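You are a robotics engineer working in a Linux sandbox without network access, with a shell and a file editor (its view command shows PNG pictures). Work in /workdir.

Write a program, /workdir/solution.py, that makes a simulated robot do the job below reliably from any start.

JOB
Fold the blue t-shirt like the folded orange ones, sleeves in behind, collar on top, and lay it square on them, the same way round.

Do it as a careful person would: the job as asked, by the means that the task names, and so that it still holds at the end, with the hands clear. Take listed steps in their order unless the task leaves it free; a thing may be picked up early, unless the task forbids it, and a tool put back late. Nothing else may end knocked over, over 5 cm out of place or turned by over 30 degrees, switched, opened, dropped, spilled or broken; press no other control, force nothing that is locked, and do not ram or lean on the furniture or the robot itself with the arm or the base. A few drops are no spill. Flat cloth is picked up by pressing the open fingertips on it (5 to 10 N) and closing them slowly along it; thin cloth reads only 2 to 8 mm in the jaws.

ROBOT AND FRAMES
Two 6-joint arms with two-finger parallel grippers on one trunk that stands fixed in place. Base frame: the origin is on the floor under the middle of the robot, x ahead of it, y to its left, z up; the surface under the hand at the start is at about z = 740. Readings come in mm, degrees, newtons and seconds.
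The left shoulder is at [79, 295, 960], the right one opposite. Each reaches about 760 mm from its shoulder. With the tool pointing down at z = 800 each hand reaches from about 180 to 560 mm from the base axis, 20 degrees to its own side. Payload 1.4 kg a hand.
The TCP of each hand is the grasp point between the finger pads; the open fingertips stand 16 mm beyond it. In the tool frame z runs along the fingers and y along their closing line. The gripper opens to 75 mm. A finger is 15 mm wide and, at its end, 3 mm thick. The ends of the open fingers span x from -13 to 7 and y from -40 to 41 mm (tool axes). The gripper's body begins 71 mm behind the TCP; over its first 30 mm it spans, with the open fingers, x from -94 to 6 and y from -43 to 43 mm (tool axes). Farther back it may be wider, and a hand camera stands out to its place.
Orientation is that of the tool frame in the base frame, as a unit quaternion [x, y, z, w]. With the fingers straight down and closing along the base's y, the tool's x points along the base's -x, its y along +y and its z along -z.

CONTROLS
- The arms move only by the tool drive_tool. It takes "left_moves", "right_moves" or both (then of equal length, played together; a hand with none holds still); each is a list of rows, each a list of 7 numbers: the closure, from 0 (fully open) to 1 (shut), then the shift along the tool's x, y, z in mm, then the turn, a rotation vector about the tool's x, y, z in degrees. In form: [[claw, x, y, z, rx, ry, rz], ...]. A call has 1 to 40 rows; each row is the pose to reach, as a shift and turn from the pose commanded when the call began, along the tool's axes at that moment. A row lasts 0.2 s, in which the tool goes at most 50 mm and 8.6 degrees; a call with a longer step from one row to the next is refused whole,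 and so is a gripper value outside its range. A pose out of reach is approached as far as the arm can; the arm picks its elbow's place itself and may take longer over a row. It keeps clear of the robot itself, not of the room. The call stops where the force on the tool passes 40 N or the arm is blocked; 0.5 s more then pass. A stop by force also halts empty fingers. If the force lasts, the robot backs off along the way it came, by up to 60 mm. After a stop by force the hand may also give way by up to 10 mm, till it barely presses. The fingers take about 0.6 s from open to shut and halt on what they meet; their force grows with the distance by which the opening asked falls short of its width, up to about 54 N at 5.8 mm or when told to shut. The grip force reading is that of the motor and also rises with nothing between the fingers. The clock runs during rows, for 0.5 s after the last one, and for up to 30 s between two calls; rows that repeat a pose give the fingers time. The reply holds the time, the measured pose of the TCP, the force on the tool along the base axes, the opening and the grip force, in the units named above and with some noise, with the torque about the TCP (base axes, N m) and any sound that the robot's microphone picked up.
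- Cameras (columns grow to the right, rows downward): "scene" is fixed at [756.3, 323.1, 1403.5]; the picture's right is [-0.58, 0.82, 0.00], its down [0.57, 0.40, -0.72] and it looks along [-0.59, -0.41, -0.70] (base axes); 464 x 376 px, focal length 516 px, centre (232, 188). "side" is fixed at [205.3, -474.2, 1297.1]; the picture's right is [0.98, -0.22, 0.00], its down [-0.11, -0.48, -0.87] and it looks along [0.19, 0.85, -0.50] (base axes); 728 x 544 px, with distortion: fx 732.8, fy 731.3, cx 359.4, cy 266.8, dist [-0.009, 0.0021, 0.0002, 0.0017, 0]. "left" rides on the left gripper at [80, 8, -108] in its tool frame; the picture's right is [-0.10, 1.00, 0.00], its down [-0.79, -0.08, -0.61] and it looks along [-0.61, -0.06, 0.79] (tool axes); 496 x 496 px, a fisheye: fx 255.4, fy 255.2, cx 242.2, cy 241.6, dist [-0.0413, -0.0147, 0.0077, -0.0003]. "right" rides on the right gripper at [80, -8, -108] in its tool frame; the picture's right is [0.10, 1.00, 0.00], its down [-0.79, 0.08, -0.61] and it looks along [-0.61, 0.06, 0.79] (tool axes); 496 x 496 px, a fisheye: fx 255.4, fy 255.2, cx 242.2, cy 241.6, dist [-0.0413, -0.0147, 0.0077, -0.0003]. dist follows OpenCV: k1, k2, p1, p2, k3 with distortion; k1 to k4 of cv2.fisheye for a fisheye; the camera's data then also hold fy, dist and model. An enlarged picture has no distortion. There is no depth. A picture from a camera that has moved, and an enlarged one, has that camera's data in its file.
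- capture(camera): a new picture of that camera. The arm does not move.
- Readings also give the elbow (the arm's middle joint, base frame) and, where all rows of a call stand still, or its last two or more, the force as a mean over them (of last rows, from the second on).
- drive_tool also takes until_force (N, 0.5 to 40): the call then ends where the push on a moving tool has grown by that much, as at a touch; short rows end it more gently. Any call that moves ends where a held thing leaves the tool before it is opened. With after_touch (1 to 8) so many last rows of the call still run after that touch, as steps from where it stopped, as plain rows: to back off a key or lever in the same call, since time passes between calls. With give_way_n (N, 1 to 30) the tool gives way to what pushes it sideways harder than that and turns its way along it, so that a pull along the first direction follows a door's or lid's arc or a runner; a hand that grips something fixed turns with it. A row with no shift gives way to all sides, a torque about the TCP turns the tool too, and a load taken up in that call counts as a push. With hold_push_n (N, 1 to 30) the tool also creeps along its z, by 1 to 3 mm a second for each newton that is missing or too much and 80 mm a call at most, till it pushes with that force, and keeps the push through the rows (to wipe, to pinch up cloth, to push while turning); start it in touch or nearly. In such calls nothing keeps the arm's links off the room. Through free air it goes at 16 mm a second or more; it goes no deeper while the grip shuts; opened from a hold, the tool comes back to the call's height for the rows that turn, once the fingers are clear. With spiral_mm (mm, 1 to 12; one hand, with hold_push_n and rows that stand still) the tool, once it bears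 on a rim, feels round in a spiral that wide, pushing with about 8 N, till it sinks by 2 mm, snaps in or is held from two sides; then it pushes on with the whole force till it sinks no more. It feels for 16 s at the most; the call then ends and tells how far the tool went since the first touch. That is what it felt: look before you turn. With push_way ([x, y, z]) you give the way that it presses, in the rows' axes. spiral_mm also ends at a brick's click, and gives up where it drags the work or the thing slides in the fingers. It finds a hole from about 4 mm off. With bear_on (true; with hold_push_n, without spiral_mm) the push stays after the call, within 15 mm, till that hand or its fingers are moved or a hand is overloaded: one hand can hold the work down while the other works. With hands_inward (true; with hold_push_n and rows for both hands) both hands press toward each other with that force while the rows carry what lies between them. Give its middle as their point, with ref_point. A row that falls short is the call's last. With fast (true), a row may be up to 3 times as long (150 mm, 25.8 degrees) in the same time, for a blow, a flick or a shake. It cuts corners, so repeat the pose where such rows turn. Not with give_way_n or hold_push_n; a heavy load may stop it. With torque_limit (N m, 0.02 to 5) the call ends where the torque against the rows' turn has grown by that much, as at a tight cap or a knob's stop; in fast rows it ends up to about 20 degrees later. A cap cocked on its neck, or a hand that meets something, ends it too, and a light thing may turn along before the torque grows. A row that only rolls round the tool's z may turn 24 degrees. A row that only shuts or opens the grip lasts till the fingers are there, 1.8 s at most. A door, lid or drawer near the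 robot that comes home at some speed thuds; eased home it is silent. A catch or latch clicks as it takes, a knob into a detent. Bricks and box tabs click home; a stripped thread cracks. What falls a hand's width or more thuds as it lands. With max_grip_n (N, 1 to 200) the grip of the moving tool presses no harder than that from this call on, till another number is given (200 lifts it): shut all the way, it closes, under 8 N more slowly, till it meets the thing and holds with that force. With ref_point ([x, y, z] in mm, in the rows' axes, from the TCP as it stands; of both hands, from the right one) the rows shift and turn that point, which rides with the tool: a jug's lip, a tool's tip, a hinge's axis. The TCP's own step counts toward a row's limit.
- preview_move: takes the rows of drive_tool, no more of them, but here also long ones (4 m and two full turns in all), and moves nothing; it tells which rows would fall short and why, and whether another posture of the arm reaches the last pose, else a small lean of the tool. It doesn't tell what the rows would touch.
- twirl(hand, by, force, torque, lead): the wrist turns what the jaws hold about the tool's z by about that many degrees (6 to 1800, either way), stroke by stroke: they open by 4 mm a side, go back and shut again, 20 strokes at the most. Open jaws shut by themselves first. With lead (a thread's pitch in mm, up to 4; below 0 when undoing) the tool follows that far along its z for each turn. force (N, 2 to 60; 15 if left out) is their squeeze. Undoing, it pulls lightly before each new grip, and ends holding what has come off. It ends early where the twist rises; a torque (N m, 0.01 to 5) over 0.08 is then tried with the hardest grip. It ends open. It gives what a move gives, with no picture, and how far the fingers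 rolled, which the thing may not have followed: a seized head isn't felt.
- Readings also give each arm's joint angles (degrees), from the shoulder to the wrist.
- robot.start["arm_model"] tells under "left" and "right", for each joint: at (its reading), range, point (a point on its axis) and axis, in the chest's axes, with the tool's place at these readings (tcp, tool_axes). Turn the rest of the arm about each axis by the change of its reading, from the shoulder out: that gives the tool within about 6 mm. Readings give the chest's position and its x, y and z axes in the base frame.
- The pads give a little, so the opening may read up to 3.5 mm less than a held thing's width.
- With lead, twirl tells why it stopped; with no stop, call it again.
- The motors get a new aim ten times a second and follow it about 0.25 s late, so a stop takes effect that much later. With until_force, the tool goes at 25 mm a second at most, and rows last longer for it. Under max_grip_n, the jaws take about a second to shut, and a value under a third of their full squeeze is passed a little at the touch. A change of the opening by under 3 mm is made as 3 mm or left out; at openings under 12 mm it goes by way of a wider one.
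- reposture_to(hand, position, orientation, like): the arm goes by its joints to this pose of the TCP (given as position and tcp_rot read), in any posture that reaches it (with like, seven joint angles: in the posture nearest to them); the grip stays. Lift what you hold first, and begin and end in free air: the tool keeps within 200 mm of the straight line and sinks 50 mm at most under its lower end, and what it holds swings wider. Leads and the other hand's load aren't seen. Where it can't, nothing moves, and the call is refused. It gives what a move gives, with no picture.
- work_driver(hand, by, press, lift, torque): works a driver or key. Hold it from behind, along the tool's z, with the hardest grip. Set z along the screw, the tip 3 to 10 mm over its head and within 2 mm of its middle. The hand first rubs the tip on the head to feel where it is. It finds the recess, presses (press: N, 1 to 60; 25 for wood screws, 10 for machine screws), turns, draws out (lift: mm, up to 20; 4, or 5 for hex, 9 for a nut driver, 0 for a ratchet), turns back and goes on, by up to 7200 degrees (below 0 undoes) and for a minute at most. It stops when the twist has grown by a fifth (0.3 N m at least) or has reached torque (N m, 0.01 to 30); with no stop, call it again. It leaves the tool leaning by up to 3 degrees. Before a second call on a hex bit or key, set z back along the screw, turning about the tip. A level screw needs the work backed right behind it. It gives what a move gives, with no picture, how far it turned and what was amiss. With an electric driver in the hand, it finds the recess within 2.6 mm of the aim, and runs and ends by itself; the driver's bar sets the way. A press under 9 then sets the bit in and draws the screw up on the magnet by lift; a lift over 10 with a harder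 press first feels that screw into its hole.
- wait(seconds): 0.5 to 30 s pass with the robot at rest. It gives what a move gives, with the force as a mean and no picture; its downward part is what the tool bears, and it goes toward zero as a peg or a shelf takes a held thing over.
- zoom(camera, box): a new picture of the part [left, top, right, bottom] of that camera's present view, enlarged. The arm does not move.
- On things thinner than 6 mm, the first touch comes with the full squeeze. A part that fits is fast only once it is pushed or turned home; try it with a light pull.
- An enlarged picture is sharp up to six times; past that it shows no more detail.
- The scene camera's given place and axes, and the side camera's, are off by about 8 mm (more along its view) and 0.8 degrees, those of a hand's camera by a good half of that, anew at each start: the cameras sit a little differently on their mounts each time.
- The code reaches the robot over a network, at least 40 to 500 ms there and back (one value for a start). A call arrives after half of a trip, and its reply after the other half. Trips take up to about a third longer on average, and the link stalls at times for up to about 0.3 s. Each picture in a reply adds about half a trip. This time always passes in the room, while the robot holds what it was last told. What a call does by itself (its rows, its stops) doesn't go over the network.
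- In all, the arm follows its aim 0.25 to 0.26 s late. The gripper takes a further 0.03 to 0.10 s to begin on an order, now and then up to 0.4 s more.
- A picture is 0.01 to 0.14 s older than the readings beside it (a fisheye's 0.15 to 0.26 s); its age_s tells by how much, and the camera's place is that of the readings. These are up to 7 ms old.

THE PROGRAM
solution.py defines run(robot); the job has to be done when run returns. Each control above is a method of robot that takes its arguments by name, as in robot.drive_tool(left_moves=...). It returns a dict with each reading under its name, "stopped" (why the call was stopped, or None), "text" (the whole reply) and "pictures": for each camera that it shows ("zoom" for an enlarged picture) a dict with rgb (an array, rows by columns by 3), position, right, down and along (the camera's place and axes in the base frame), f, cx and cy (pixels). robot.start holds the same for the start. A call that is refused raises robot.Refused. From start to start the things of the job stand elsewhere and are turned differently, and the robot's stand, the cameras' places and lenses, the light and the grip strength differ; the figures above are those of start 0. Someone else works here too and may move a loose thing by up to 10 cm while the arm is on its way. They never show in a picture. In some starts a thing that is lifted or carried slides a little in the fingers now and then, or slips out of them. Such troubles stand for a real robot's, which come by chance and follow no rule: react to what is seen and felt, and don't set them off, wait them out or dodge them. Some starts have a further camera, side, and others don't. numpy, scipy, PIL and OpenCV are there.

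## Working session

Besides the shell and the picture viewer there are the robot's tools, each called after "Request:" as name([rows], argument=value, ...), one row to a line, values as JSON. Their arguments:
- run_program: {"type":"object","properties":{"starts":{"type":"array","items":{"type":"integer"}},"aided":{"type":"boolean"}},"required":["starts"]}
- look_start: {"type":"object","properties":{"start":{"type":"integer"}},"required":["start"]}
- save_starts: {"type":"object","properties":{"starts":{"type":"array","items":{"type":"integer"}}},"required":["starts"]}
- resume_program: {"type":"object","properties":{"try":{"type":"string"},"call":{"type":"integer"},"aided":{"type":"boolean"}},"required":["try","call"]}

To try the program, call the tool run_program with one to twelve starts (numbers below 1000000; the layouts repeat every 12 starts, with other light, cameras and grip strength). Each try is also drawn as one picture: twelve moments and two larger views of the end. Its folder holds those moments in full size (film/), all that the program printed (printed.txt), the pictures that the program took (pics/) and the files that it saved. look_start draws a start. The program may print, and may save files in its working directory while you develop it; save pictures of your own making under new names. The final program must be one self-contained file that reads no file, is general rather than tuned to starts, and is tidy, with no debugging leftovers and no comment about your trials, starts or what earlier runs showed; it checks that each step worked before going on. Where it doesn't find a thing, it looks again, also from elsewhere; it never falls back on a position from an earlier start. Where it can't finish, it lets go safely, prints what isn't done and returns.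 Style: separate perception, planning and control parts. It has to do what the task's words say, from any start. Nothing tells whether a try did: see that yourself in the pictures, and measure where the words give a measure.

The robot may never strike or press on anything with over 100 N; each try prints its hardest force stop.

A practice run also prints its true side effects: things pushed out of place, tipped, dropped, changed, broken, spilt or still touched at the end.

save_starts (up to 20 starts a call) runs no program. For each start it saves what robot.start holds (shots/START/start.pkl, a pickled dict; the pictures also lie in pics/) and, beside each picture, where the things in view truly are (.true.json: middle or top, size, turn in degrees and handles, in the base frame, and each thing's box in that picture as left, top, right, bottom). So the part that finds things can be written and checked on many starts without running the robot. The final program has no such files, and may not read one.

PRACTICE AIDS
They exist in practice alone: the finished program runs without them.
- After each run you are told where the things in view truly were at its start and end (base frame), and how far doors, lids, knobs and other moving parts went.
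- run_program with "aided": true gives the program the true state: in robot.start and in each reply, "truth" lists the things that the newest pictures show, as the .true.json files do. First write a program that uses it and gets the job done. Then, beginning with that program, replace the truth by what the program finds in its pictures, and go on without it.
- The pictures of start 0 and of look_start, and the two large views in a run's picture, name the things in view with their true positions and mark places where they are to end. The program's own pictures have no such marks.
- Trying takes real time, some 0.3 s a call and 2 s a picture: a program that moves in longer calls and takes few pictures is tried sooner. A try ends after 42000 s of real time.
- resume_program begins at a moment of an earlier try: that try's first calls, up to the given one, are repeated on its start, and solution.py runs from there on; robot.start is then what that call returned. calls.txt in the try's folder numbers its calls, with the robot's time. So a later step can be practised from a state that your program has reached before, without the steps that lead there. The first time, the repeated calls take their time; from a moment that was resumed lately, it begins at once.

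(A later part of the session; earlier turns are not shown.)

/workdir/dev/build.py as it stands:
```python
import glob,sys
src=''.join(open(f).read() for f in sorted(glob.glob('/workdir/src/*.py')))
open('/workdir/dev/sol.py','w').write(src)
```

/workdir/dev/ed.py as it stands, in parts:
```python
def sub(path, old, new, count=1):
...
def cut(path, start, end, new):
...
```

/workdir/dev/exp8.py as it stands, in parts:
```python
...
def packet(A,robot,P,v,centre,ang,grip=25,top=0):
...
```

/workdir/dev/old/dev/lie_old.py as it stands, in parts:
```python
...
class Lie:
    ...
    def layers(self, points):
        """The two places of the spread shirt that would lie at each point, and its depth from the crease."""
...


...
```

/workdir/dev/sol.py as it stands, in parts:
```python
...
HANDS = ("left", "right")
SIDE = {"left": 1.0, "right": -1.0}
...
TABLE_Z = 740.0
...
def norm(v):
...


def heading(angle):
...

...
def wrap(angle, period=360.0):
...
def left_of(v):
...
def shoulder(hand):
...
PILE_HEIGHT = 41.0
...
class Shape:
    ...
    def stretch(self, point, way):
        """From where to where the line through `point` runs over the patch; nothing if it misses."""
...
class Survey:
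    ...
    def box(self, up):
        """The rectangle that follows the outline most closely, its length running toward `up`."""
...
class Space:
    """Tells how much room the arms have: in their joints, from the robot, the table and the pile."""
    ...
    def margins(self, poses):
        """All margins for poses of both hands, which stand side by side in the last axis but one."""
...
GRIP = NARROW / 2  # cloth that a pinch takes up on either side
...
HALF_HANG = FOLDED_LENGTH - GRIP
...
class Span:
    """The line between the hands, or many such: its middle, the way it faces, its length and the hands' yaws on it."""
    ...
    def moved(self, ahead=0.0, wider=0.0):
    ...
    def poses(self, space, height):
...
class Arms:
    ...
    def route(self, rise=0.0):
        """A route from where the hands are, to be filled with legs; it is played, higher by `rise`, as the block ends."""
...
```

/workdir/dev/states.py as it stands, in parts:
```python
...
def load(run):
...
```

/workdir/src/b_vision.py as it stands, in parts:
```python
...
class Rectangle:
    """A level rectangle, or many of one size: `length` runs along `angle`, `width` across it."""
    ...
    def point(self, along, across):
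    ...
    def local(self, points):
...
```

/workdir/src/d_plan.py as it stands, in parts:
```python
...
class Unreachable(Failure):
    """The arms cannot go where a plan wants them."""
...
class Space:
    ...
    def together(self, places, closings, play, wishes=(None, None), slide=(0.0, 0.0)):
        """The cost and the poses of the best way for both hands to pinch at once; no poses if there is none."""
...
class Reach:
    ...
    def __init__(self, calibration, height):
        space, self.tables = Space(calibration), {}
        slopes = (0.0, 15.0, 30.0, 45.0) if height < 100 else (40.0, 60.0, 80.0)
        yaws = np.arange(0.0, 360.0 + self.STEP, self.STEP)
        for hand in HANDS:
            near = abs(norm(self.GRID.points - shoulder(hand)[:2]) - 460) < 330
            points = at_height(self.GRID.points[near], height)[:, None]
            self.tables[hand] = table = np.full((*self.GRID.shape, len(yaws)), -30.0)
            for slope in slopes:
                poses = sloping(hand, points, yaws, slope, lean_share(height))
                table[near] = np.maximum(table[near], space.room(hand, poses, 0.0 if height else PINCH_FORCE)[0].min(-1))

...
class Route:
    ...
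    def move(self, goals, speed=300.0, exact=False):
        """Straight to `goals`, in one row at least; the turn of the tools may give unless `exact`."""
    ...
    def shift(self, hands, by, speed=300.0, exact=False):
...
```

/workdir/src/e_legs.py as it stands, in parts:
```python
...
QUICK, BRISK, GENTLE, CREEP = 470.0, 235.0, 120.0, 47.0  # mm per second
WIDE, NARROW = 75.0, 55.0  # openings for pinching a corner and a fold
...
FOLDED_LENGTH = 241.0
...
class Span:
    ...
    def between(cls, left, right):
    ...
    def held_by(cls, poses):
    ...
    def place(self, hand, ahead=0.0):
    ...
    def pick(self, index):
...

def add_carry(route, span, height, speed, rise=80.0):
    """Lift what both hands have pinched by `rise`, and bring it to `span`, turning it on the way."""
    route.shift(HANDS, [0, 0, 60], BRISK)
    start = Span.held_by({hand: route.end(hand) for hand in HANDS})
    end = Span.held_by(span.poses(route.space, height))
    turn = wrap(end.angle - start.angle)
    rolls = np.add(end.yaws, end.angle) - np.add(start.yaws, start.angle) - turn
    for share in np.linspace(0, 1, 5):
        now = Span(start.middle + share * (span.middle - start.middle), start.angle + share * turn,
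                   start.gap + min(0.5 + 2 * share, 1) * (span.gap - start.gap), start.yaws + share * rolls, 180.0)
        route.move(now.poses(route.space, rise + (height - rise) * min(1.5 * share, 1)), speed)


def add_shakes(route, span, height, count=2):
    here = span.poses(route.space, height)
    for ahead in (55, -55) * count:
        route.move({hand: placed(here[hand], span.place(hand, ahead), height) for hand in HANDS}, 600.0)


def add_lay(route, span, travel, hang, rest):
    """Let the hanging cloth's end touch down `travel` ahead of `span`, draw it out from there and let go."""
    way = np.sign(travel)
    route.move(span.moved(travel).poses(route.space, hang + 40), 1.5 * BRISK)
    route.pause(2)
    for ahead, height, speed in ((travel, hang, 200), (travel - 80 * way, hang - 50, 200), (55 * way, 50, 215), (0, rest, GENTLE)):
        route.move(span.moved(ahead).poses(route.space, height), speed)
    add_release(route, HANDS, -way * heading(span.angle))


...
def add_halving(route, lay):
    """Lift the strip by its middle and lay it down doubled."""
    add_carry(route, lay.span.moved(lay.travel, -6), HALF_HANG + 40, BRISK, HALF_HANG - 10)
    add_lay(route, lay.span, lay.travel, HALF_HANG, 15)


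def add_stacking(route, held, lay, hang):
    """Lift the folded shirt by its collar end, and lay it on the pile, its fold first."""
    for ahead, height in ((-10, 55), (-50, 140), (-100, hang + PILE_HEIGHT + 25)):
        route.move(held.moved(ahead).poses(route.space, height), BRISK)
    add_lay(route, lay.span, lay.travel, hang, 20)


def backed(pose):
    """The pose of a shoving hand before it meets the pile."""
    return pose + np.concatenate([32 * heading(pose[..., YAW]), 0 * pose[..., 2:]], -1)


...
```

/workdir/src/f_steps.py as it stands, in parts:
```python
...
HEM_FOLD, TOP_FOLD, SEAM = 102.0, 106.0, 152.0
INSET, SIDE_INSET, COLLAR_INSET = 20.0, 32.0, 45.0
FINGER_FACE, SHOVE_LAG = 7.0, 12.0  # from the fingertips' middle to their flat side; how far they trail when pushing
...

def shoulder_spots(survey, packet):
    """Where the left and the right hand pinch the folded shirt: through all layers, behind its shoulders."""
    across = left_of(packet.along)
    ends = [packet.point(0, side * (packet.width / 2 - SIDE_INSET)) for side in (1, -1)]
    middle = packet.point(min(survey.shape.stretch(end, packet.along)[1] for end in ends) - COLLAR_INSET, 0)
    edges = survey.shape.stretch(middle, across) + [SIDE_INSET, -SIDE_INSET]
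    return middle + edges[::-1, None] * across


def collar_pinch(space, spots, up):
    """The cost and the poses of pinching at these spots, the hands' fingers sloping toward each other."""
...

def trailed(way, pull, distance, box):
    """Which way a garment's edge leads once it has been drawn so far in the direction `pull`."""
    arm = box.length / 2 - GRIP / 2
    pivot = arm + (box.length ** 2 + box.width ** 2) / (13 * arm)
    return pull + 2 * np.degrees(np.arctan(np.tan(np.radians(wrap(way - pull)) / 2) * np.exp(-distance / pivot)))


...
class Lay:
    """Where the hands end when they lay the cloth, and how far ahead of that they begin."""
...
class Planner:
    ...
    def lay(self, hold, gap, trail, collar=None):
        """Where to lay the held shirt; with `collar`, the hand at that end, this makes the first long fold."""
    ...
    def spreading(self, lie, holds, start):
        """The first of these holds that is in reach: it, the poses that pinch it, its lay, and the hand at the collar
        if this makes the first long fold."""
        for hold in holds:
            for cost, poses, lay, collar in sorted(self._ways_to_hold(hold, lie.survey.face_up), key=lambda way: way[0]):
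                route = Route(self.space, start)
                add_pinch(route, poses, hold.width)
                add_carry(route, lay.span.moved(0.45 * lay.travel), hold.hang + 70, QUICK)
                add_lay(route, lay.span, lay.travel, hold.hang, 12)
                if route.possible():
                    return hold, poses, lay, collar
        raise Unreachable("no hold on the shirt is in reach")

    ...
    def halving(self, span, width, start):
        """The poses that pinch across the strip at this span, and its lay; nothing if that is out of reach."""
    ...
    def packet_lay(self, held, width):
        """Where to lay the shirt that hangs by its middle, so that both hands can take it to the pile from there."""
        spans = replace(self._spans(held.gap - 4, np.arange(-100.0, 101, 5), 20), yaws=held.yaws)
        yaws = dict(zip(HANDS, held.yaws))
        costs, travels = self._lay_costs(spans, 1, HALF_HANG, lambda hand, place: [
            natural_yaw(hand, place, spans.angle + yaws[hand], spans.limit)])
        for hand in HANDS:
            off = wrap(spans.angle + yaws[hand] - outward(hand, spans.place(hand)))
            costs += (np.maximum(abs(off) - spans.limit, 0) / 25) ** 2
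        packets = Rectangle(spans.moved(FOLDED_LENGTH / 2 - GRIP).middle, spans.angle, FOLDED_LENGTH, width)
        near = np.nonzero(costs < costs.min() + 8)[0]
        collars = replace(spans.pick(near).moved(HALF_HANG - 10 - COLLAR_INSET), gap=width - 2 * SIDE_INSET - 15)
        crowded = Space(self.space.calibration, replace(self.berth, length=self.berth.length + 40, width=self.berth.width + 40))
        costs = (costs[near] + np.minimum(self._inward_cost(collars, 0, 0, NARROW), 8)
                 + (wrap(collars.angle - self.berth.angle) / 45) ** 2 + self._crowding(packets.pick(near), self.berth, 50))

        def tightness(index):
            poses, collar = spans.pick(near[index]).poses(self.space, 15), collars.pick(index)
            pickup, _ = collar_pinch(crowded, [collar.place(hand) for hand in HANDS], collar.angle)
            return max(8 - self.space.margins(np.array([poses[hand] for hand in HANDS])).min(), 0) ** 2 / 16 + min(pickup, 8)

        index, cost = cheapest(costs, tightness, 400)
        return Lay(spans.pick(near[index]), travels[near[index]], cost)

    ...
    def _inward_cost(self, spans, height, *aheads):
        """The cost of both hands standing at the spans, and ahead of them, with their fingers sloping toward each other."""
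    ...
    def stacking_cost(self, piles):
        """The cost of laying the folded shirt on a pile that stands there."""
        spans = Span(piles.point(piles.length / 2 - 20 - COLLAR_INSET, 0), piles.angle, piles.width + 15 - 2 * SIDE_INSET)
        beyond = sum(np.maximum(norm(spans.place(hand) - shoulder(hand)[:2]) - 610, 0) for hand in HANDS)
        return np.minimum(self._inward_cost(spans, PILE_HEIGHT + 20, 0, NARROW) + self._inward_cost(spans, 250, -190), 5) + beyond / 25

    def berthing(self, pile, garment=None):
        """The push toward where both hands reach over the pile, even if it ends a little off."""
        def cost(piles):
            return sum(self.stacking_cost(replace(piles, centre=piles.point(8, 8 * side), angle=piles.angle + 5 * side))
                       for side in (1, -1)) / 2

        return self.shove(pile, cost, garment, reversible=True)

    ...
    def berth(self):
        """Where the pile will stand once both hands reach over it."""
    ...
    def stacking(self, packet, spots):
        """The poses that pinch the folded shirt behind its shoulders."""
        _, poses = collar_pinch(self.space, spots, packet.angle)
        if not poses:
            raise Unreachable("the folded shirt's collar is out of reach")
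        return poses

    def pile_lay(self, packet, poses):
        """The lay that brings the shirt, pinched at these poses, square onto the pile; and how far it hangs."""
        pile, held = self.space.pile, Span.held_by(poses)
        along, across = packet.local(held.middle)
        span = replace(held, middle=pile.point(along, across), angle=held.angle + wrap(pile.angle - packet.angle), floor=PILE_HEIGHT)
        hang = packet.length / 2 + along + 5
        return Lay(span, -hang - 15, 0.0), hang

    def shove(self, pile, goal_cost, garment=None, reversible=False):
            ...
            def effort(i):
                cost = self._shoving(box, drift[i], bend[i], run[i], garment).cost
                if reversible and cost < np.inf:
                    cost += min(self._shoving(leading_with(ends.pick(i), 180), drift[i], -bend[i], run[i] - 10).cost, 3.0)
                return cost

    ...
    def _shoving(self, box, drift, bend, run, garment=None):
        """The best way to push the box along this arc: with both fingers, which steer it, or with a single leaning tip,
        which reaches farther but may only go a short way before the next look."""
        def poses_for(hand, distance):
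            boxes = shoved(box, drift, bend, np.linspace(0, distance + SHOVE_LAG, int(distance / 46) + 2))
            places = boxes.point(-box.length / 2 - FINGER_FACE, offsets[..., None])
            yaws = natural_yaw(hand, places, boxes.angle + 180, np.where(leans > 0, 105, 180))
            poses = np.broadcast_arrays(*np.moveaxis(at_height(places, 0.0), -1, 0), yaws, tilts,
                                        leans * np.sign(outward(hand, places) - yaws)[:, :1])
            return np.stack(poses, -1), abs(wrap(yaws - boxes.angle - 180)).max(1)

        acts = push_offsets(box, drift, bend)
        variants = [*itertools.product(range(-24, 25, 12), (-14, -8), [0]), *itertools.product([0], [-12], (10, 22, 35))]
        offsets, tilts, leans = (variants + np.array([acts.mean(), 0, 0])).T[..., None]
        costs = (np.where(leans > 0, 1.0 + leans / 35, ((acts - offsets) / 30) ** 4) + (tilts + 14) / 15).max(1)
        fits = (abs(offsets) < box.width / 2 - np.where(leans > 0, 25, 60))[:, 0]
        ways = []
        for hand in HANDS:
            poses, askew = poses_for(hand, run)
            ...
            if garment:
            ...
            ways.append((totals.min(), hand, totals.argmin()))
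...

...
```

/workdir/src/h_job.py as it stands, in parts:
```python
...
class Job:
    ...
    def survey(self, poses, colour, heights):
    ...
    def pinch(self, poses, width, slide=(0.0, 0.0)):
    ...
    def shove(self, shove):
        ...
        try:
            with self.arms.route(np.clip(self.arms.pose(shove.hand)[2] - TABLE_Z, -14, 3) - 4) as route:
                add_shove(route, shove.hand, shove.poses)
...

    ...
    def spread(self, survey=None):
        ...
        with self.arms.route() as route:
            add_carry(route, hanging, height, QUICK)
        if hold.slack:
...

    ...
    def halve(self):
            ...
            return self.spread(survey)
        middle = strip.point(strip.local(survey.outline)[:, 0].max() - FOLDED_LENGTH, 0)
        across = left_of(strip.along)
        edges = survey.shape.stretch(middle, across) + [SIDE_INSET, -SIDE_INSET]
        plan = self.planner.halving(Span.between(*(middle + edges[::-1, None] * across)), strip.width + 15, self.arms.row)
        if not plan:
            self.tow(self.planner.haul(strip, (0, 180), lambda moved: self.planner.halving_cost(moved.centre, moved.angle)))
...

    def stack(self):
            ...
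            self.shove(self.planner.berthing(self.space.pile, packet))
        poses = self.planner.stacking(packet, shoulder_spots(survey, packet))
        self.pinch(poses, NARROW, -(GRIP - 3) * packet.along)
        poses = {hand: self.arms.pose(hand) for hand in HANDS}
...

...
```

View /tmp/m.png

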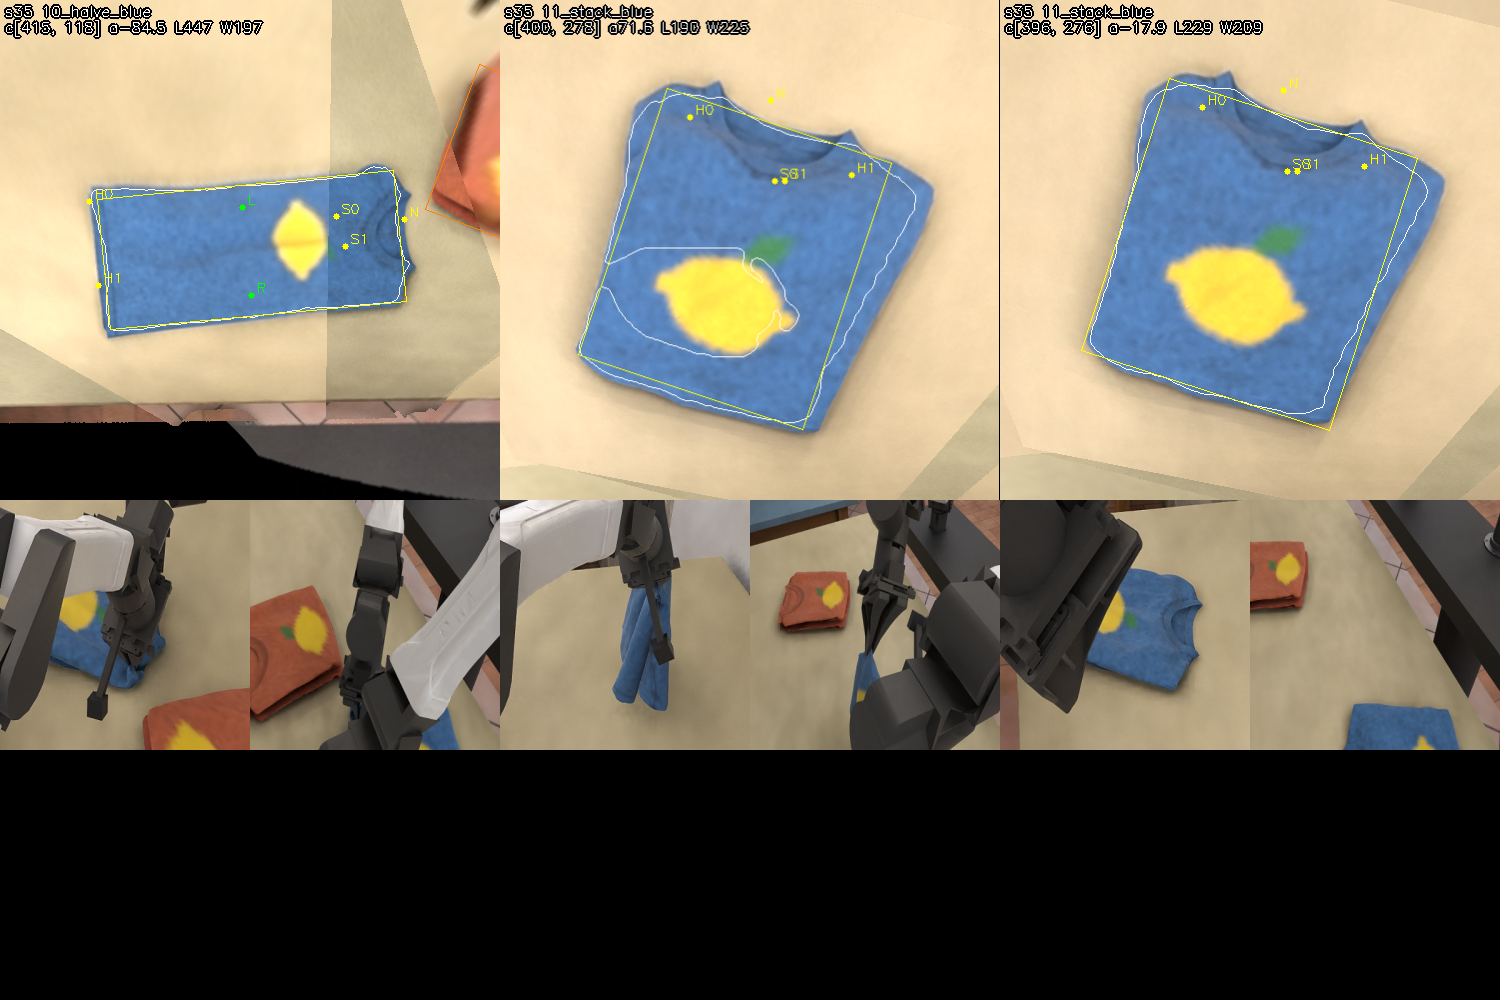

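```bash
cd /workdir; python3 dev/build.py; cat > /tmp/d.py <<'E'
import sys;sys.path.insert(0,'/workdir/dev')
from kit import *
d=pickle.load(open('/workdir/runs/024_start35/state_153_stack.pkl','rb'));C=d['calibration'];C.errors={h:np.zeros(12) for h in HANDS}
sp=Space(C)
def m(x,y,a,yaws):
    pile=Rectangle(np.array([x,y],float),a,240,210)
    s=Span(pile.point(-120+GRIP,0),a,126,yaws,floor=PILE_HEIGHT);out=[]
    for ahead,h in((-40,15),(0,15),(HALF_HANG+5,HALF_HANG+20)):
        P=s.moved(ahead).poses(sp,h);out.append(sp.margins(np.array([P[k] for k in HANDS])).min())
    return out
for yaws in((-90,90),(-90,-90),(-75,-90)):
  for a in(-20,0,20):
    print(yaws,a)
    for x in(360,400,440,480,520,560):
        print(x,' | '.join(' '.join(f'{v:3.0f}' for v in m(x,y,a,yaws)) for y in(-100,-150,-200,-250,-300,-350)))
E
time python3 /tmp/d.py
```

```text
(-90, 90) -20
360   7   8   7 |   7   8   9 |   7   8   7 |   7   8   9 |   7   8   9 |   7   8 -28
400   8   6   9 |   8   6   7 |   8   7   7 |   8   7   7 |   8   7 -20 |   8   8 -52
440   6   6   7 |   6   7   7 |   7   7   7 |   7   7 -15 |   7   8 -44 |   8   8 -78
480   8   8   7 |   7   7   7 |   7   7 -14 |   7   8 -42 |   8   8 -72 |   8   7 -99
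520   8   8   6 |   7   8 -19 |   7   8 -43 |   8   8 -70 |   8   7 -99 |   7   9 -99
560   8   8 -26 |   8   8 -48 |   8   6 -73 |   8   8 -99 |   8   7 -99 |   7  -5 -99
(-90, 90) 0
360   7   8   7 |   7   8   7 |   7   8   6 |   7   8   7 |   7   7   7 |   8   7   9
400   8   6   7 |   8   7   8 |   8   7   7 |   8   7   8 |   7   7   7 |   7   8   6
440   6   6   8 |   7   7   7 |   7   7   8 |   7   7   8 |   7   7   6 |   8   7 -18
480   6   8   8 |   7   7   7 |   7   7   8 |   7   7   8 |   7   8 -14 |   7   7 -44
520   8   8   7 |   7   8   7 |   7   7   8 |   7   8 -16 |   8   8 -42 |   7   8 -72
560   8   8   7 |   8   8   5 |   7   8 -22 |   8   8 -45 |   8   7 -72 |   8  11 -99
(-90, 90) 20
360   6   7   7 |   6   7   7 |   6   7   8 |   5   7   9 |   5   6   6 |   2   8   8
400   7   7   7 |   7   7   8 |   7   7   9 |   8   7   8 |   7   7   9 |   9   8   9
440   7   7   7 |   7   7   8 |   7   7   8 |   6   7  11 |   7   7   8 |   8   9  11
480   7   8   8 |   7   7   7 |   7   7  11 |   7   7   8 |   7   7   7 |  11   7   6
520   8   8   9 |   7   7   7 |   7   7   8 |   7   7   9 |   8   8   7 |  12  10 -11
560   8   8   9 |   7   7  11 |   7   7  10 |   7   8   8 |   8   8  -8 |   8   4 -39
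(-90, -90) -20
360   7   8   7 |   7   7   9 |   6   8   7 |   5   9   8 |   6   9   9 |   6   7 -28
400   7   7   9 |   7   9   8 |   9   8   7 |   8   9  10 |   8   9 -20 |   8   7 -52
440   8   8   7 |   9   9   8 |   8   9   9 |   7   8 -15 |   7   7 -44 |   8   7 -78
480   7   9   8 |   9   8   9 |   8  10 -14 |   8   9 -42 |   7   8 -72 |   8   8 -99
520   9   9   8 |   9   8 -19 |   8   8 -43 |   9   7 -70 |   8   7 -99 |   8  11 -99
560   9   8 -26 |   8   8 -48 |   7   8 -73 |   9   8 -99 |   7   7 -99 |   7  -5 -99
(-90, -90) 0
360   9   7   9 |   8   8  12 |   7   7   7 |   7   7   7 |   8  11  10 |   7   7   9
400   7   7  10 |   8   8   8 |   7   7  12 |   7   7   8 |  11  11   8 |   7   9   6
440   7   7   8 |   8   9  12 |   7   8   9 |   7   7  10 |  11   8   6 |   9   7 -18
480   7   8   8 |   9   9   7 |   8   8   7 |   7   8  10 |   8   7 -14 |   7   7 -44
520   8   7  12 |   9   9   7 |   8   9  10 |   8   8 -16 |   7   8 -42 |   7   8 -72
560   7   7   8 |   9   7   5 |   9   8 -22 |   8   7 -45 |   8   7 -72 |   8   9 -99
(-90, -90) 20
360   7   8   7 |   7   8   8 |   6   8  11 |   7   8   9 |   6   8   7 |   2   8  11
400   8   7   7 |   8   9  11 |   8   8   9 |   9  11   7 |   8   9   8 |   9   7   9
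440   7   7   8 |   8   9  11 |   8   8   9 |  11  11   7 |   9   9   7 |   7   7   8
480   7   7  11 |   9   7   9 |  11  11   8 |   8   8   8 |   9   7   7 |  11  11   6
520   7   7   9 |   7   7  10 |  11  11   7 |   9   9   8 |   7   7   8 |  11  10 -11
560   7   7   9 |   7  11   7 |   9   8   7 |   9   7   8 |   7  10  -8 |   8   4 -39
(-75, -90) -20
360   7   7   7 |   7   7   8 |   6   7   7 |   5   7  10 |   6   8   8 |   5   9 -14
400   8   7   9 |   8   8   8 |   8   7  11 |   7   7   9 |   7   8   2 |   8   8 -37
440   7   7   8 |   7   7   8 |   7   7   9 |   7   8   7 |   7   9 -30 |  10   7 -62
480   8   8   7 |   7   7   8 |   7   8   7 |   7   8 -27 |   9   8 -57 |   8   7 -90
520   7   8  10 |   7   7   0 |   8   9 -29 |   8  10 -55 |  10   8 -86 |   7   7 -99
560   8   8 -15 |   7   9 -36 |   7   7 -60 |   8   7 -86 |   8   8 -99 |   7   8 -99
(-75, -90) 0
360   7   8   9 |   8   8  12 |   8   8   8 |   7  10   8 |   8   8   7 |   8   8  11
400   8   7   7 |   8   7   9 |   8   8   8 |  10  10   8 |   8   8  11 |   8   8   9
440   7   8   7 |   7   8   8 |   8   7   8 |  10   8  10 |   8  10  10 |   8   7  -1
480   8   8   9 |   8   7   7 |   7   6  11 |   8   8  10 |  10   8   6 |   7   7 -32
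520   8   8   9 |   7   8  12 |   6   8   7 |   8  10   5 |   8   7 -28 |   7  10 -59
560   8   8   8 |   8   7   8 |   8   9  -2 |  10   8 -31 |   7   7 -58 |  10  10 -88
(-75, -90) 20
360   8   7  11 |   7   7   7 |   7   7   8 |   2   9  10 |  -5   8  10 | -11   3   8
400   7   7   7 |   7   7   8 |   7   8  10 |   7   8   8 |   8   8   7 |   4   8   9
440   7   7   7 |   7   7   8 |   8   8  11 |   8   8  12 |   8   8   9 |   7   7  14
480   7   7   9 |   8   9  11 |   8   8   6 |   8   8  10 |   9   7   7 |   8   7   8
520   7   7  10 |   9   9  11 |   8   8   8 |   8   8   9 |   7   7   9 |   9   9 -15
560  10  10   8 |   8   8   7 |   8   8  10 |   8   7   6 |   7   9  -4 |   5   4 -40
real	0m16.679s
user	0m14.058s
sys	0m2.394s
```

```bash
cd /workdir/dev; cat ed.py /tmp/sh.py; python3 - <<'E'
from ed import *
sub('f_steps.py','INSET, SIDE_INSET, COLLAR_INSET = 20.0, 32.0, 45.0','INSET, SIDE_INSET = 20.0, 32.0')
cut('f_steps.py','def shoulder_spots(','def trailed(','''def across_spots(survey, box, along):
    """Where the left and the right hand pinch across the garment, `along` from its box's middle: through all layers."""
    middle, across = box.point(along, 0), left_of(box.along)
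    edges = survey.shape.stretch(middle, across) + [SIDE_INSET, -SIDE_INSET]
    return middle + edges[::-1, None] * across


def fold_pinch(space, spots, up):
    """The cost and the poses of scooping up the folded shirt's fold, the hands' fingers sloping toward each other."""
    return space.together(spots, [up] * 2, 20, [up - 90 * SIDE[hand] for hand in HANDS], GRIP * heading(up))


''')
sub('f_steps.py','''        collars = replace(spans.pick(near).moved(HALF_HANG - 10 - COLLAR_INSET), gap=width - 2 * SIDE_INSET - 15)
''','''        folds = spans.pick(near)
''')
sub('f_steps.py','''np.minimum(self._inward_cost(collars, 0, 0, NARROW), 8)
                 + (wrap(collars.angle - self.berth.angle) / 45) ** 2''','''np.minimum(self._inward_cost(folds, 0, 10, -GRIP - 15), 8)
                 + (wrap(folds.angle - self.berth.angle) / 60) ** 2''')
sub('f_steps.py','''            poses, collar = spans.pick(near[index]).poses(self.space, 15), collars.pick(index)
            pickup, _ = collar_pinch(crowded, [collar.place(hand) for hand in HANDS], collar.angle)
''','''            poses = folds.pick(index).poses(self.space, 15)
            pickup, _ = fold_pinch(crowded, [folds.pick(index).place(hand, -10) for hand in HANDS], folds.angle[index])
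''')
sub('f_steps.py','return Lay(spans.pick(near[index]), travels[near[index]], cost)','return Lay(folds.pick(index), travels[near[index]], cost)')
cut('f_steps.py','        spans = Span(piles.point(piles.length / 2 - 20 - COLLAR_INSET','    def berthing(','''        spans = Span(piles.point(GRIP - FOLDED_LENGTH / 2, 0), piles.angle, piles.width - 2 * SIDE_INSET)
        beyond = sum(np.maximum(norm(spans.place(hand, HALF_HANG) - shoulder(hand)[:2]) - 730, 0) for hand in HANDS)
        return beyond / 25 + np.minimum(self._inward_cost(spans, PILE_HEIGHT + 15, 0, -NARROW)
                                        + self._inward_cost(spans, PILE_HEIGHT + HALF_HANG + 25, HALF_HANG + 5), 5)

''')
sub('f_steps.py','''        """The poses that pinch the folded shirt behind its shoulders."""
        _, poses = collar_pinch(self.space, spots, packet.angle)
        if not poses:
            raise Unreachable("the folded shirt's collar is out of reach")''','''        """The poses that pinch the folded shirt at its fold."""
        _, poses = fold_pinch(self.space, spots, packet.angle)
        if not poses:
            raise Unreachable("the folded shirt is out of reach")''')
sub('f_steps.py','''        hang = packet.length / 2 + along + 5
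        return Lay(span, -hang - 15, 0.0), hang''','''        hang = packet.length / 2 - along
        return Lay(span.moved(wider=-4), hang + 5, 0.0), hang''')
sub('f_steps.py','(10, 22, 35)','(10, 22)')
sub('f_steps.py','run[i] - 10).cost, 3.0)','run[i] - 10).cost, 6.0)')
sub('d_plan.py','(0.0, 15.0, 30.0, 45.0) if height','(0.0, 15.0, 30.0, 45.0, 60.0) if height')
cut('e_legs.py','def add_stacking(','def backed(','''def add_stacking(route, held, lay, hang):
    """Peel the folded shirt off the table by its fold, and lay it on the pile, its collar first."""
    for ahead, height in ((15, 55), (70, 130), (130, hang - 15)):
        route.move(held.moved(ahead, -4).poses(route.space, height), BRISK)
    add_carry(route, lay.span.moved(lay.travel - 20, -2), hang + 25, BRISK)
    add_lay(route, lay.span, lay.travel, hang, 15, 15)


''')
cut('e_legs.py','def add_carry(','def add_shakes(','''def add_lift(route, height):
    """Straight up with what both hands have pinched."""
    route.shift(HANDS, [0, 0, 60], BRISK)
    held = replace(Span.held_by({hand: route.end(hand) for hand in HANDS}), limit=180.0)
    route.move(held.moved(wider=-4).poses(route.space, height), BRISK)


def add_carry(route, span, height, speed):
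    """Bring what both hands have lifted to `span`, turning it on the way."""
    start, low = Span.held_by({hand: route.end(hand) for hand in HANDS}), route.end("left")[2] - TABLE_Z
    end = Span.held_by(span.poses(route.space, height))
    turn = wrap(end.angle - start.angle)
    rolls = np.add(end.yaws, end.angle) - np.add(start.yaws, start.angle) - turn
    for share in (0.25, 0.5, 0.75, 1.0):
        now = Span(start.middle + share * (span.middle - start.middle), start.angle + share * turn,
                   span.gap, start.yaws + share * rolls, 180.0)
        route.move(now.poses(route.space, low + (span.floor + height - low) * min(1.5 * share, 1)), speed)


''')
sub('e_legs.py','def add_lay(route, span, travel, hang, rest):','def add_lay(route, span, travel, hang, rest, clearance=40.0):')
sub('e_legs.py','poses(route.space, hang + 40), 1.5 * BRISK)','poses(route.space, hang + clearance), 1.5 * BRISK)')
sub('e_legs.py','''    add_carry(route, lay.span.moved(lay.travel, -6), HALF_HANG + 40, BRISK, HALF_HANG - 10)''','''    add_lift(route, HALF_HANG - 10)
    add_carry(route, lay.span.moved(lay.travel, -6), HALF_HANG + 40, BRISK)''')
sub('f_steps.py','''                add_carry(route, lay.span.moved(0.45''','''                add_lift(route, 80)
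                add_carry(route, lay.span.moved(0.45''')
sub('h_job.py','''            add_carry(route, hanging, height, QUICK)''','''            add_lift(route, 80)
            add_carry(route, hanging, height, QUICK)''')
sub('h_job.py','''        middle = strip.point(strip.local(survey.outline)[:, 0].max() - FOLDED_LENGTH, 0)
        across = left_of(strip.along)
        edges = survey.shape.stretch(middle, across) + [SIDE_INSET, -SIDE_INSET]
        plan = self.planner.halving(Span.between(*(middle + edges[::-1, None] * across)), strip.width + 15, self.arms.row)
''','''        spots = across_spots(survey, strip, strip.local(survey.outline)[:, 0].max() - FOLDED_LENGTH)
        plan = self.planner.halving(Span.between(*spots), strip.width + 15, self.arms.row)
''')
sub('h_job.py','''shoulder_spots(survey, packet))
        self.pinch(poses, NARROW, -(GRIP - 3) * packet.along)''','''across_spots(survey, packet, GRIP + 3 - packet.length / 2))
        self.pinch(poses, NARROW, (GRIP - 3) * packet.along)''')
sub('h_job.py','TABLE_Z, -14, 3) - 4)','TABLE_Z, -14, 3) - 2)')
E
cd ..; python3 dev/build.py; time python3 /tmp/sh.py 24 25 26 27 30 31 33 34 35 29 32
```

```text
def sub(path, old, new, count=1):
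    path='/workdir/src/'+path if '/' not in path else path
    s=open(path).read(); assert old in s, (path, old[:70]); open(path,'w').write(s.replace(old,new,count))
def cut(path, start, end, new):
    path='/workdir/src/'+path if '/' not in path else path
    s=open(path).read(); a=s.index(start); b=s.index(end,a) if end else len(s); open(path,'w').write(s[:a]+new+s[b:])
import sys;sys.path.insert(0,'/workdir/dev')
from kit import *
for st in map(int,sys.argv[1:]):
    try: d=pickle.load(open(sorted(__import__('glob').glob(f'/workdir/runs/018_start{st}/state_*'))[0],'rb'))
    except Exception: print(st,'none');continue
    S=Space(d['calibration']);S.pile=pile=d['pile'];P=Planner(S);t=time.time()
    c=lambda p:round(float(P.stacking_cost(p)[0]),1)
    print('layout',st%12,'pile',pile.centre,round(pile.angle),'cost',c(pile))
    for k in range(3):
        if c(pile)<STACKING_COST: break
        try: s=P.shove(pile,P.stacking_cost,reversible=True)
        except Failure as e: print('   ',e);break
        pile=s.goal;print('   ',s.hand,s.width,'->',pile.centre,round(pile.angle),'cost',round(s.cost,1),c(pile),s.poses[0],s.poses[-1],round(time.time()-t))
    home=S.pile
    for k in range(6):
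        if misplacement(pile,home)<4: break
        try: s=P.shove(pile,lambda m:misplacement(m,home))
        except Failure as e: print('   back',e);break
        pile=s.end;print('   back',s.hand,s.width,'->',pile.centre,round(pile.angle),'cost',round(s.cost,1),round(misplacement(pile,home),1),s.poses[0],s.poses[-1],round(time.time()-t))
layout 0 pile [ 535.5 -314. ] -2 cost 8.2
    right 0.0 -> [ 519.3 -220.5] 5 cost -5.7 0.0 [ 558.4 -423.6  740.   -91.6  -12.    10. ] [ 553.8 -314.4  740.   -83.9  -12.    10. ] 11
   back right 75.0 -> [ 537.4 -313.7] 1 cost -52.8 0.1 [ 491.2 -113.7  740.    95.2   -8.    -0. ] [ 520.6 -216.7  740.    90.1   -8.    -0. ] 11
layout 1 pile [ 431.7 -376.7] 9 cost 6.1
    right 75.0 -> [ 426.1 -342.2] 9 cost -6.0 0.0 [ 449.2 -486.2  740.   -80.9  -14.     0. ] [ 441.8 -439.8  740.   -80.9  -14.     0. ] 9
   back right 75.0 -> [ 431.7 -376.7] 9 cost -7.1 0.0 [ 408.6 -232.7  740.    99.1  -14.    -0. ] [ 416.  -279.1  740.    99.1  -14.    -0. ] 10
layout 2 pile [ 489.1 -411.1] -17 cost 11.1
    right 75.0 -> [ 497.3 -247.1] 3 cost -9.9 0.0 [ 483.5 -522.5  740.  -106.7  -14.     0. ] [ 530.7 -341.1  740.   -85.6  -14.     0. ] 12
   back right 75.0 -> [ 489.1 -411.1] -17 cost -163.1 0.0 [ 492.3 -138.9  740.    93.   -14.    -0. ] [ 520.6 -320.   740.    71.8  -14.    -0. ] 13
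layout 3 pile [ 411.8 -335.4] -5 cost 5.8
    right 75.0 -> [ 414.  -310.5] -5 cost -5.7 0.0 [ 405.2 -445.2  740.   -95.4  -14.     0. ] [ 410.1 -408.4  740.   -94.6  -14.     0. ] 9
layout 6 pile [ 530.  -458.8] -15 cost 13.4
    right 0.0 -> [ 514.8 -235.6] 7 cost -10.0 0.0 [ 530.9 -572.5  740.  -104.8  -12.    22. ] [ 551.4 -484.3  740.   -96.5  -12.    22. ] 12
   back right 75.0 -> [ 524.9 -459.7] -9 cost -300.2 0.5 [ 494.8 -127.5  740.    96.6  -14.    -0. ] [ 536.1 -362.4  740.    79.7  -14.    -0. ] 14
layout 7 pile [ 418.4 -412.1] -11 cost 8.9
    right 75.0 -> [ 442.5 -269.2] -8 cost -8.4 0.0 [ 401.2 -518.6  740.  -101.3  -14.     0. ] [ 433.9 -364.7  740.   -97.5  -14.     0. ] 9
   back right 75.0 -> [ 418.4 -412.1] -11 cost -124.0 0.0 [ 461.1 -162.9  740.    82.2  -14.    -0. ] [ 441.5 -319.   740.    78.4  -14.    -0. ] 11
layout 9 pile [ 488.6 -359.9] -26 cost 10.3
    right 75.0 -> [ 516.6 -198.5] -2 cost -7.3 0.0 [ 468.5 -473.   740.  -115.6  -14.     0. ] [ 546.2 -297.3  740.   -90.3  -14.     0. ] 13
   back right 0.0 -> [ 510.9 -280.6] -14 cost -162.8 41.9 [536.8 -88.4 740.   88.  -12.  -22. ] [ 554.1 -190.2  740.    74.5  -12.   -22. ] 15
   back right 0.0 -> [ 489.1 -362.7] -24 cost -39.3 0.1 [ 549.4 -176.1  740.    76.2  -12.   -22. ] [ 543.6 -279.2  740.    64.6  -12.   -22. ] 18
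layout 10 pile [ 441.2 -337.3] 25 cost 0.0
layout 11 pile [ 549.8 -276.8] -21 cost 9.3
    right 75.0 -> [582.2 -85. ] -7 cost -2.5 0.0 [ 529.6 -383.8  740.  -110.6  -14.     0. ] [ 590.6 -181.6  740.   -95.8  -14.     0. ] 9
   back right 0.0 -> [ 634.3 -119.2] -20 cost -41.3 189.1 [468.8   3.7 740.  141.6 -12.  -22. ] [558.7 -10.7 740.  135.1 -12.  -22. ] 11
   back right 0.0 -> [ 673.9 -157.4] -28 cost -5.6 176.1 [540.5 -17.8 740.  135.4 -12.  -22. ] [606.2 -50.7 740.  129.5 -12.  -22. ] 12
   back the pile cannot be pushed to where it is wanted
layout 5 pile [598.5  73.2] 32 cost 6.8
    left 0.0 -> [608.   29.3] 24 cost 7.0 1.3 [587.2 197.8 740.   94.  -12.  -10. ] [619.  142.1 740.   89.2 -12.  -10. ] 8
   back right 0.0 -> [607.8  64.2] 16 cost -4.1 4.1 [ 585.8 -103.4  740.   -65.6  -12.    22. ] [561.4 -49.7 740.  -76.8 -12.   22. ] 9
   back right 0.0 -> [607.8  79.2] 16 cost 12.7 3.7 [614.8 -50.  740.  -73.9 -12.   22. ] [615.9 -22.9 740.  -73.3 -12.   22. ] 9
layout 8 pile [ 104.1 -692.5] -31 cost 16.0
    right 0.0 -> [ 530.6 -413. ] 65 cost -0.3 5.0 [ -35.9 -679.5  740.  -209.2  -12.    10. ] [  73.8 -734.3  740.  -192.8  -12.    10. ] 10
    right 0.0 -> [ 583.8 -185. ] 48 cost 6.2 0.7 [ 504.1 -540.5  740.  -114.7  -12.    10. ] [ 502.4 -447.3  740.  -121.2  -12.    10. ] 12
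   back the pile cannot be pushed to where it is wanted
real	2m12.713s
user	2m5.160s
sys	0m7.571s
```

```bash
cd /workdir; grep -v '^>>' runs/025_start35/log.txt | grep -v "capture\|zoom" | cut -c1-330 | head -40; grep -B3 -A1 "passed its limit" runs/022_start35/log.txt | cut -c1-330 | head; cat dev/rows.py
```

```text
#155 drive_tool t=232.0 real=1/2 rows=7 {'fast': True} L [286, 282, 1123] F[1, 0, -2] w39.5 R [247, -184, 1120] F[0, 0, 0] w40.2 
#161 drive_tool t=235.5 real=1/7 rows=4 {'fast': True} L [286, 287, 1124] F[-1, -1, -1] w39.5 R [350, -295, 1093] F[0, -1, 0] w40.2 
#165 drive_tool t=250.4 real=2/27 rows=14 {'fast': True} L [278, 361, 1125] F[-1, 0, -1] w39.5 R [534, -437, 753] F[-3, 2, 6] w75.0 
#167 drive_tool t=256.8 real=7/35 rows=28 {'fast': False} L [279, 361, 1114] F[2, -2, 2] w39.5 R [549, -148, 877] F[12, 3, -1] w75.0 
#169 drive_tool t=259.4 real=1/36 rows=9 {'fast': True} L [285, 287, 1126] F[-1, 1, -3] w39.5 R [329, -138, 1133] F[-1, -1, -2] w75.0 
#173 drive_tool t=268.1 real=58/96 rows=32 {'fast': True} L [505, 330, 766] F[0, -1, 7] w6.0 R [449, 162, 766] F[5, 7, 6] w3.2 
#179 drive_tool t=276.6 real=68/183 rows=33 {'fast': True} L [606, 89, 920] F[4, -1, -1] w39.7 R [604, -132, 913] F[11, 3, 2] w39.6 
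#183 drive_tool t=279.4 real=1/186 rows=7 {'fast': True} L [250, 181, 1126] F[-1, 2, -3] w39.7 R [355, -130, 1098] F[-1, -2, -1] w39.6 
#187 drive_tool t=287.2 real=2/195 rows=15 {'fast': True} L [527, 130, 757] F[-3, 0, 10] w0.0 R [269, -366, 1123] F[1, 0, 0] w39.6 
#189 drive_tool t=288.6 real=1/196 rows=14 {'fast': True} L [536, 115, 765] F[0, -1, -1] w0.0 R [268, -366, 1114] F[0, 0, 0] w39.6 stopped in row 4 (left hand): the force on the tool passed its limit at 40 N (the readings are from after the stop); the commanded pose is now the measured one
    TEXT stops so far: 1, the hardest at 40 N | stopped in row 4 (left hand): the force on the tool passed its limit at 40 N (the readings are from after the stop); the commanded pose is now the measured one
  File "/workdir/dev/sol.py", line 1740, in play
    self._drive(moves, bool(fast), aims, rows[len(moves[0]) - 1])
    ~~~~~~~~~~~^^^^^^^^^^^^^^^^^^^^^^^^^^^^^^^^^^^^^^^^^^^^^^^^^^
  File "/workdir/dev/sol.py", line 1752, in _drive
    raise Stopped(self.reply["stopped"] or "a hand fell short")
sol.Stopped: stopped in row 4 (left hand): the force on the tool passed its limit at 40 N (the readings are from after the stop); the commanded pose is now the measured one

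#191 drive_tool t=290.4 real=1/197 rows=5 {'fast': False} L [534, 117, 884] F[-1, 0, -4] w75.0 R [268, -366, 1114] F[0, 0, 0] w74.6 
    TEXT stops so far: 1, the hardest at 40 N
#195 drive_tool t=293.4 real=2/200 rows=9 {'fast': True} L [251, 173, 1130] F[-1, 0, 0] w75.0 R [353, -189, 1095] F[-1, -1, -2] w74.6 
    TEXT stops so far: 1, the hardest at 40 N
#199 drive_tool t=301.0 real=2/209 rows=15 {'fast': True} L [520, 130, 757] F[1, 0, 9] w0.0 R [270, -367, 1123] F[0, 1, 1] w74.6 
    TEXT stops so far: 1, the hardest at 40 N
#201 drive_tool t=302.8 real=4/214 rows=16 {'fast': True} L [533, 89, 764] F[2, 0, 0] w0.0 R [268, -367, 1114] F[0, 1, -1] w74.6 stopped in row 6 (left hand): the force on the tool passed its limit at 46 N (the readings are from after the stop); the commanded pose is now the measured one
    TEXT stops so far: 2, the hardest at 46 N | stopped in row 6 (left hand): the force on the tool passed its limit at 46 N (the readings are from after the stop); the commanded pose is now the measured one
  File "/workdir/dev/sol.py", line 1740, in play
    self._drive(moves, bool(fast), aims, rows[len(moves[0]) - 1])
    ~~~~~~~~~~~^^^^^^^^^^^^^^^^^^^^^^^^^^^^^^^^^^^^^^^^^^^^^^^^^^
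  File "/workdir/dev/sol.py", line 1752, in _drive
    raise Stopped(self.reply["stopped"] or "a hand fell short")
sol.Stopped: stopped in row 6 (left hand): the force on the tool passed its limit at 46 N (the readings are from after the stop); the commanded pose is now the measured one

#203 drive_tool t=304.6 real=14/228 rows=5 {'fast': False} L [529, 91, 886] F[-1, 1, -5] w75.0 R [268, -367, 1114] F[0, 0, -1] w74.6 
    TEXT stops so far: 2, the hardest at 46 N
>> frame c[504, -72] a8.6 L277 W250
>> shove left 0.0 from c[541, -64] a7.4 L233 W204 to c[543, -161] a2.7 L233 W204 goal c[537, -259] a-2.0 L233 W204 [542, 46, 740, 77, -12, -35] [554, -64, 740, 69, -12, -35]
#223 drive_tool t=321.1 real=4/396 rows=15 {'fast': True} L [546, 78, 758] F[3, 0, 7] w0.0 R [267, -365, 1124] F[0, -1, 0] w40.3 
#225 drive_tool t=323.1 real=10/407 rows=16 {'fast': True} L [559, 23, 765] F[0, 0, 0] w0.0 R [267, -365, 1113] F[0, 0, -1] w40.3 stopped in row 7 (left hand): the force on the tool passed its limit at 40 N (the readings are from after the stop); the commanded pose is now the measured one
    TEXT stops so far: 1, the hardest at 40 N | stopped in row 7 (left hand): the force on the tool passed its limit at 40 N (the readings are from after the stop); the commanded pose is now the measured one
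>> PRINT inspect: stopped in row 7 (left hand): the force on the tool passed its limit at 40 N (the readings are from after the stop); the commanded pose is now the measured one
>> SET DOWN Traceback (most recent call last):
--
    ~~~~~~~~~~~^^^^^^^^^^^^^^^^^^^^^^^^^^^^^^^^^^^^^^^^^^^^^^^^^^
  File "/workdir/dev/sol.py", line 1729, in _drive
"""rows.py run call : true poses commanded in that drive call"""
import sys;sys.path.insert(0,'/workdir/dev')
from fake import *
import glob
def calls(run):
    f=open(f'/workdir/runs/{run}/calls.pkl','rb');out=[]
    while True:
        try: out.append(pickle.load(f))
        except EOFError: return out
if __name__=='__main__':
    run=sys.argv[1];C=pickle.load(open(sorted(glob.glob(f'/workdir/runs/{run}/state*'))[0],'rb'))['calibration'];cs=[c for c in calls(run) if c[1]=='drive_tool']
    for (n0,_,_,r0),(n,_,kw,r) in zip(cs,cs[1:]):
        if str(n) not in sys.argv[2:]: continue
        print('call',n,kw.get('fast'),r['stopped'])
        for i in range(len(kw['left_moves'])):
            P=[]
            for h in HANDS:
                R0=Rotation.from_quat(r0[h+'_tcp_rot']).as_matrix();row=kw[h+'_moves'][i];P.append(C.true_pose(h,frame_joints(h,r0[h+'_position']+R0@row[1:4],R0@rot_vector(row[4:]))))
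            print(i+1,np.round(P[0]),np.round(P[1]),'gap',round(norm(P[0][:3]-P[1][:3])),round(bearing(P[0][:2]-P[1][:2])))
        P=[C.true_pose(h,np.delete(r[h+'_joint angles'],2)) for h in HANDS];print('end',np.round(P[0]),np.round(P[1]),round(norm(P[0][:3]-P[1][:3])))
```

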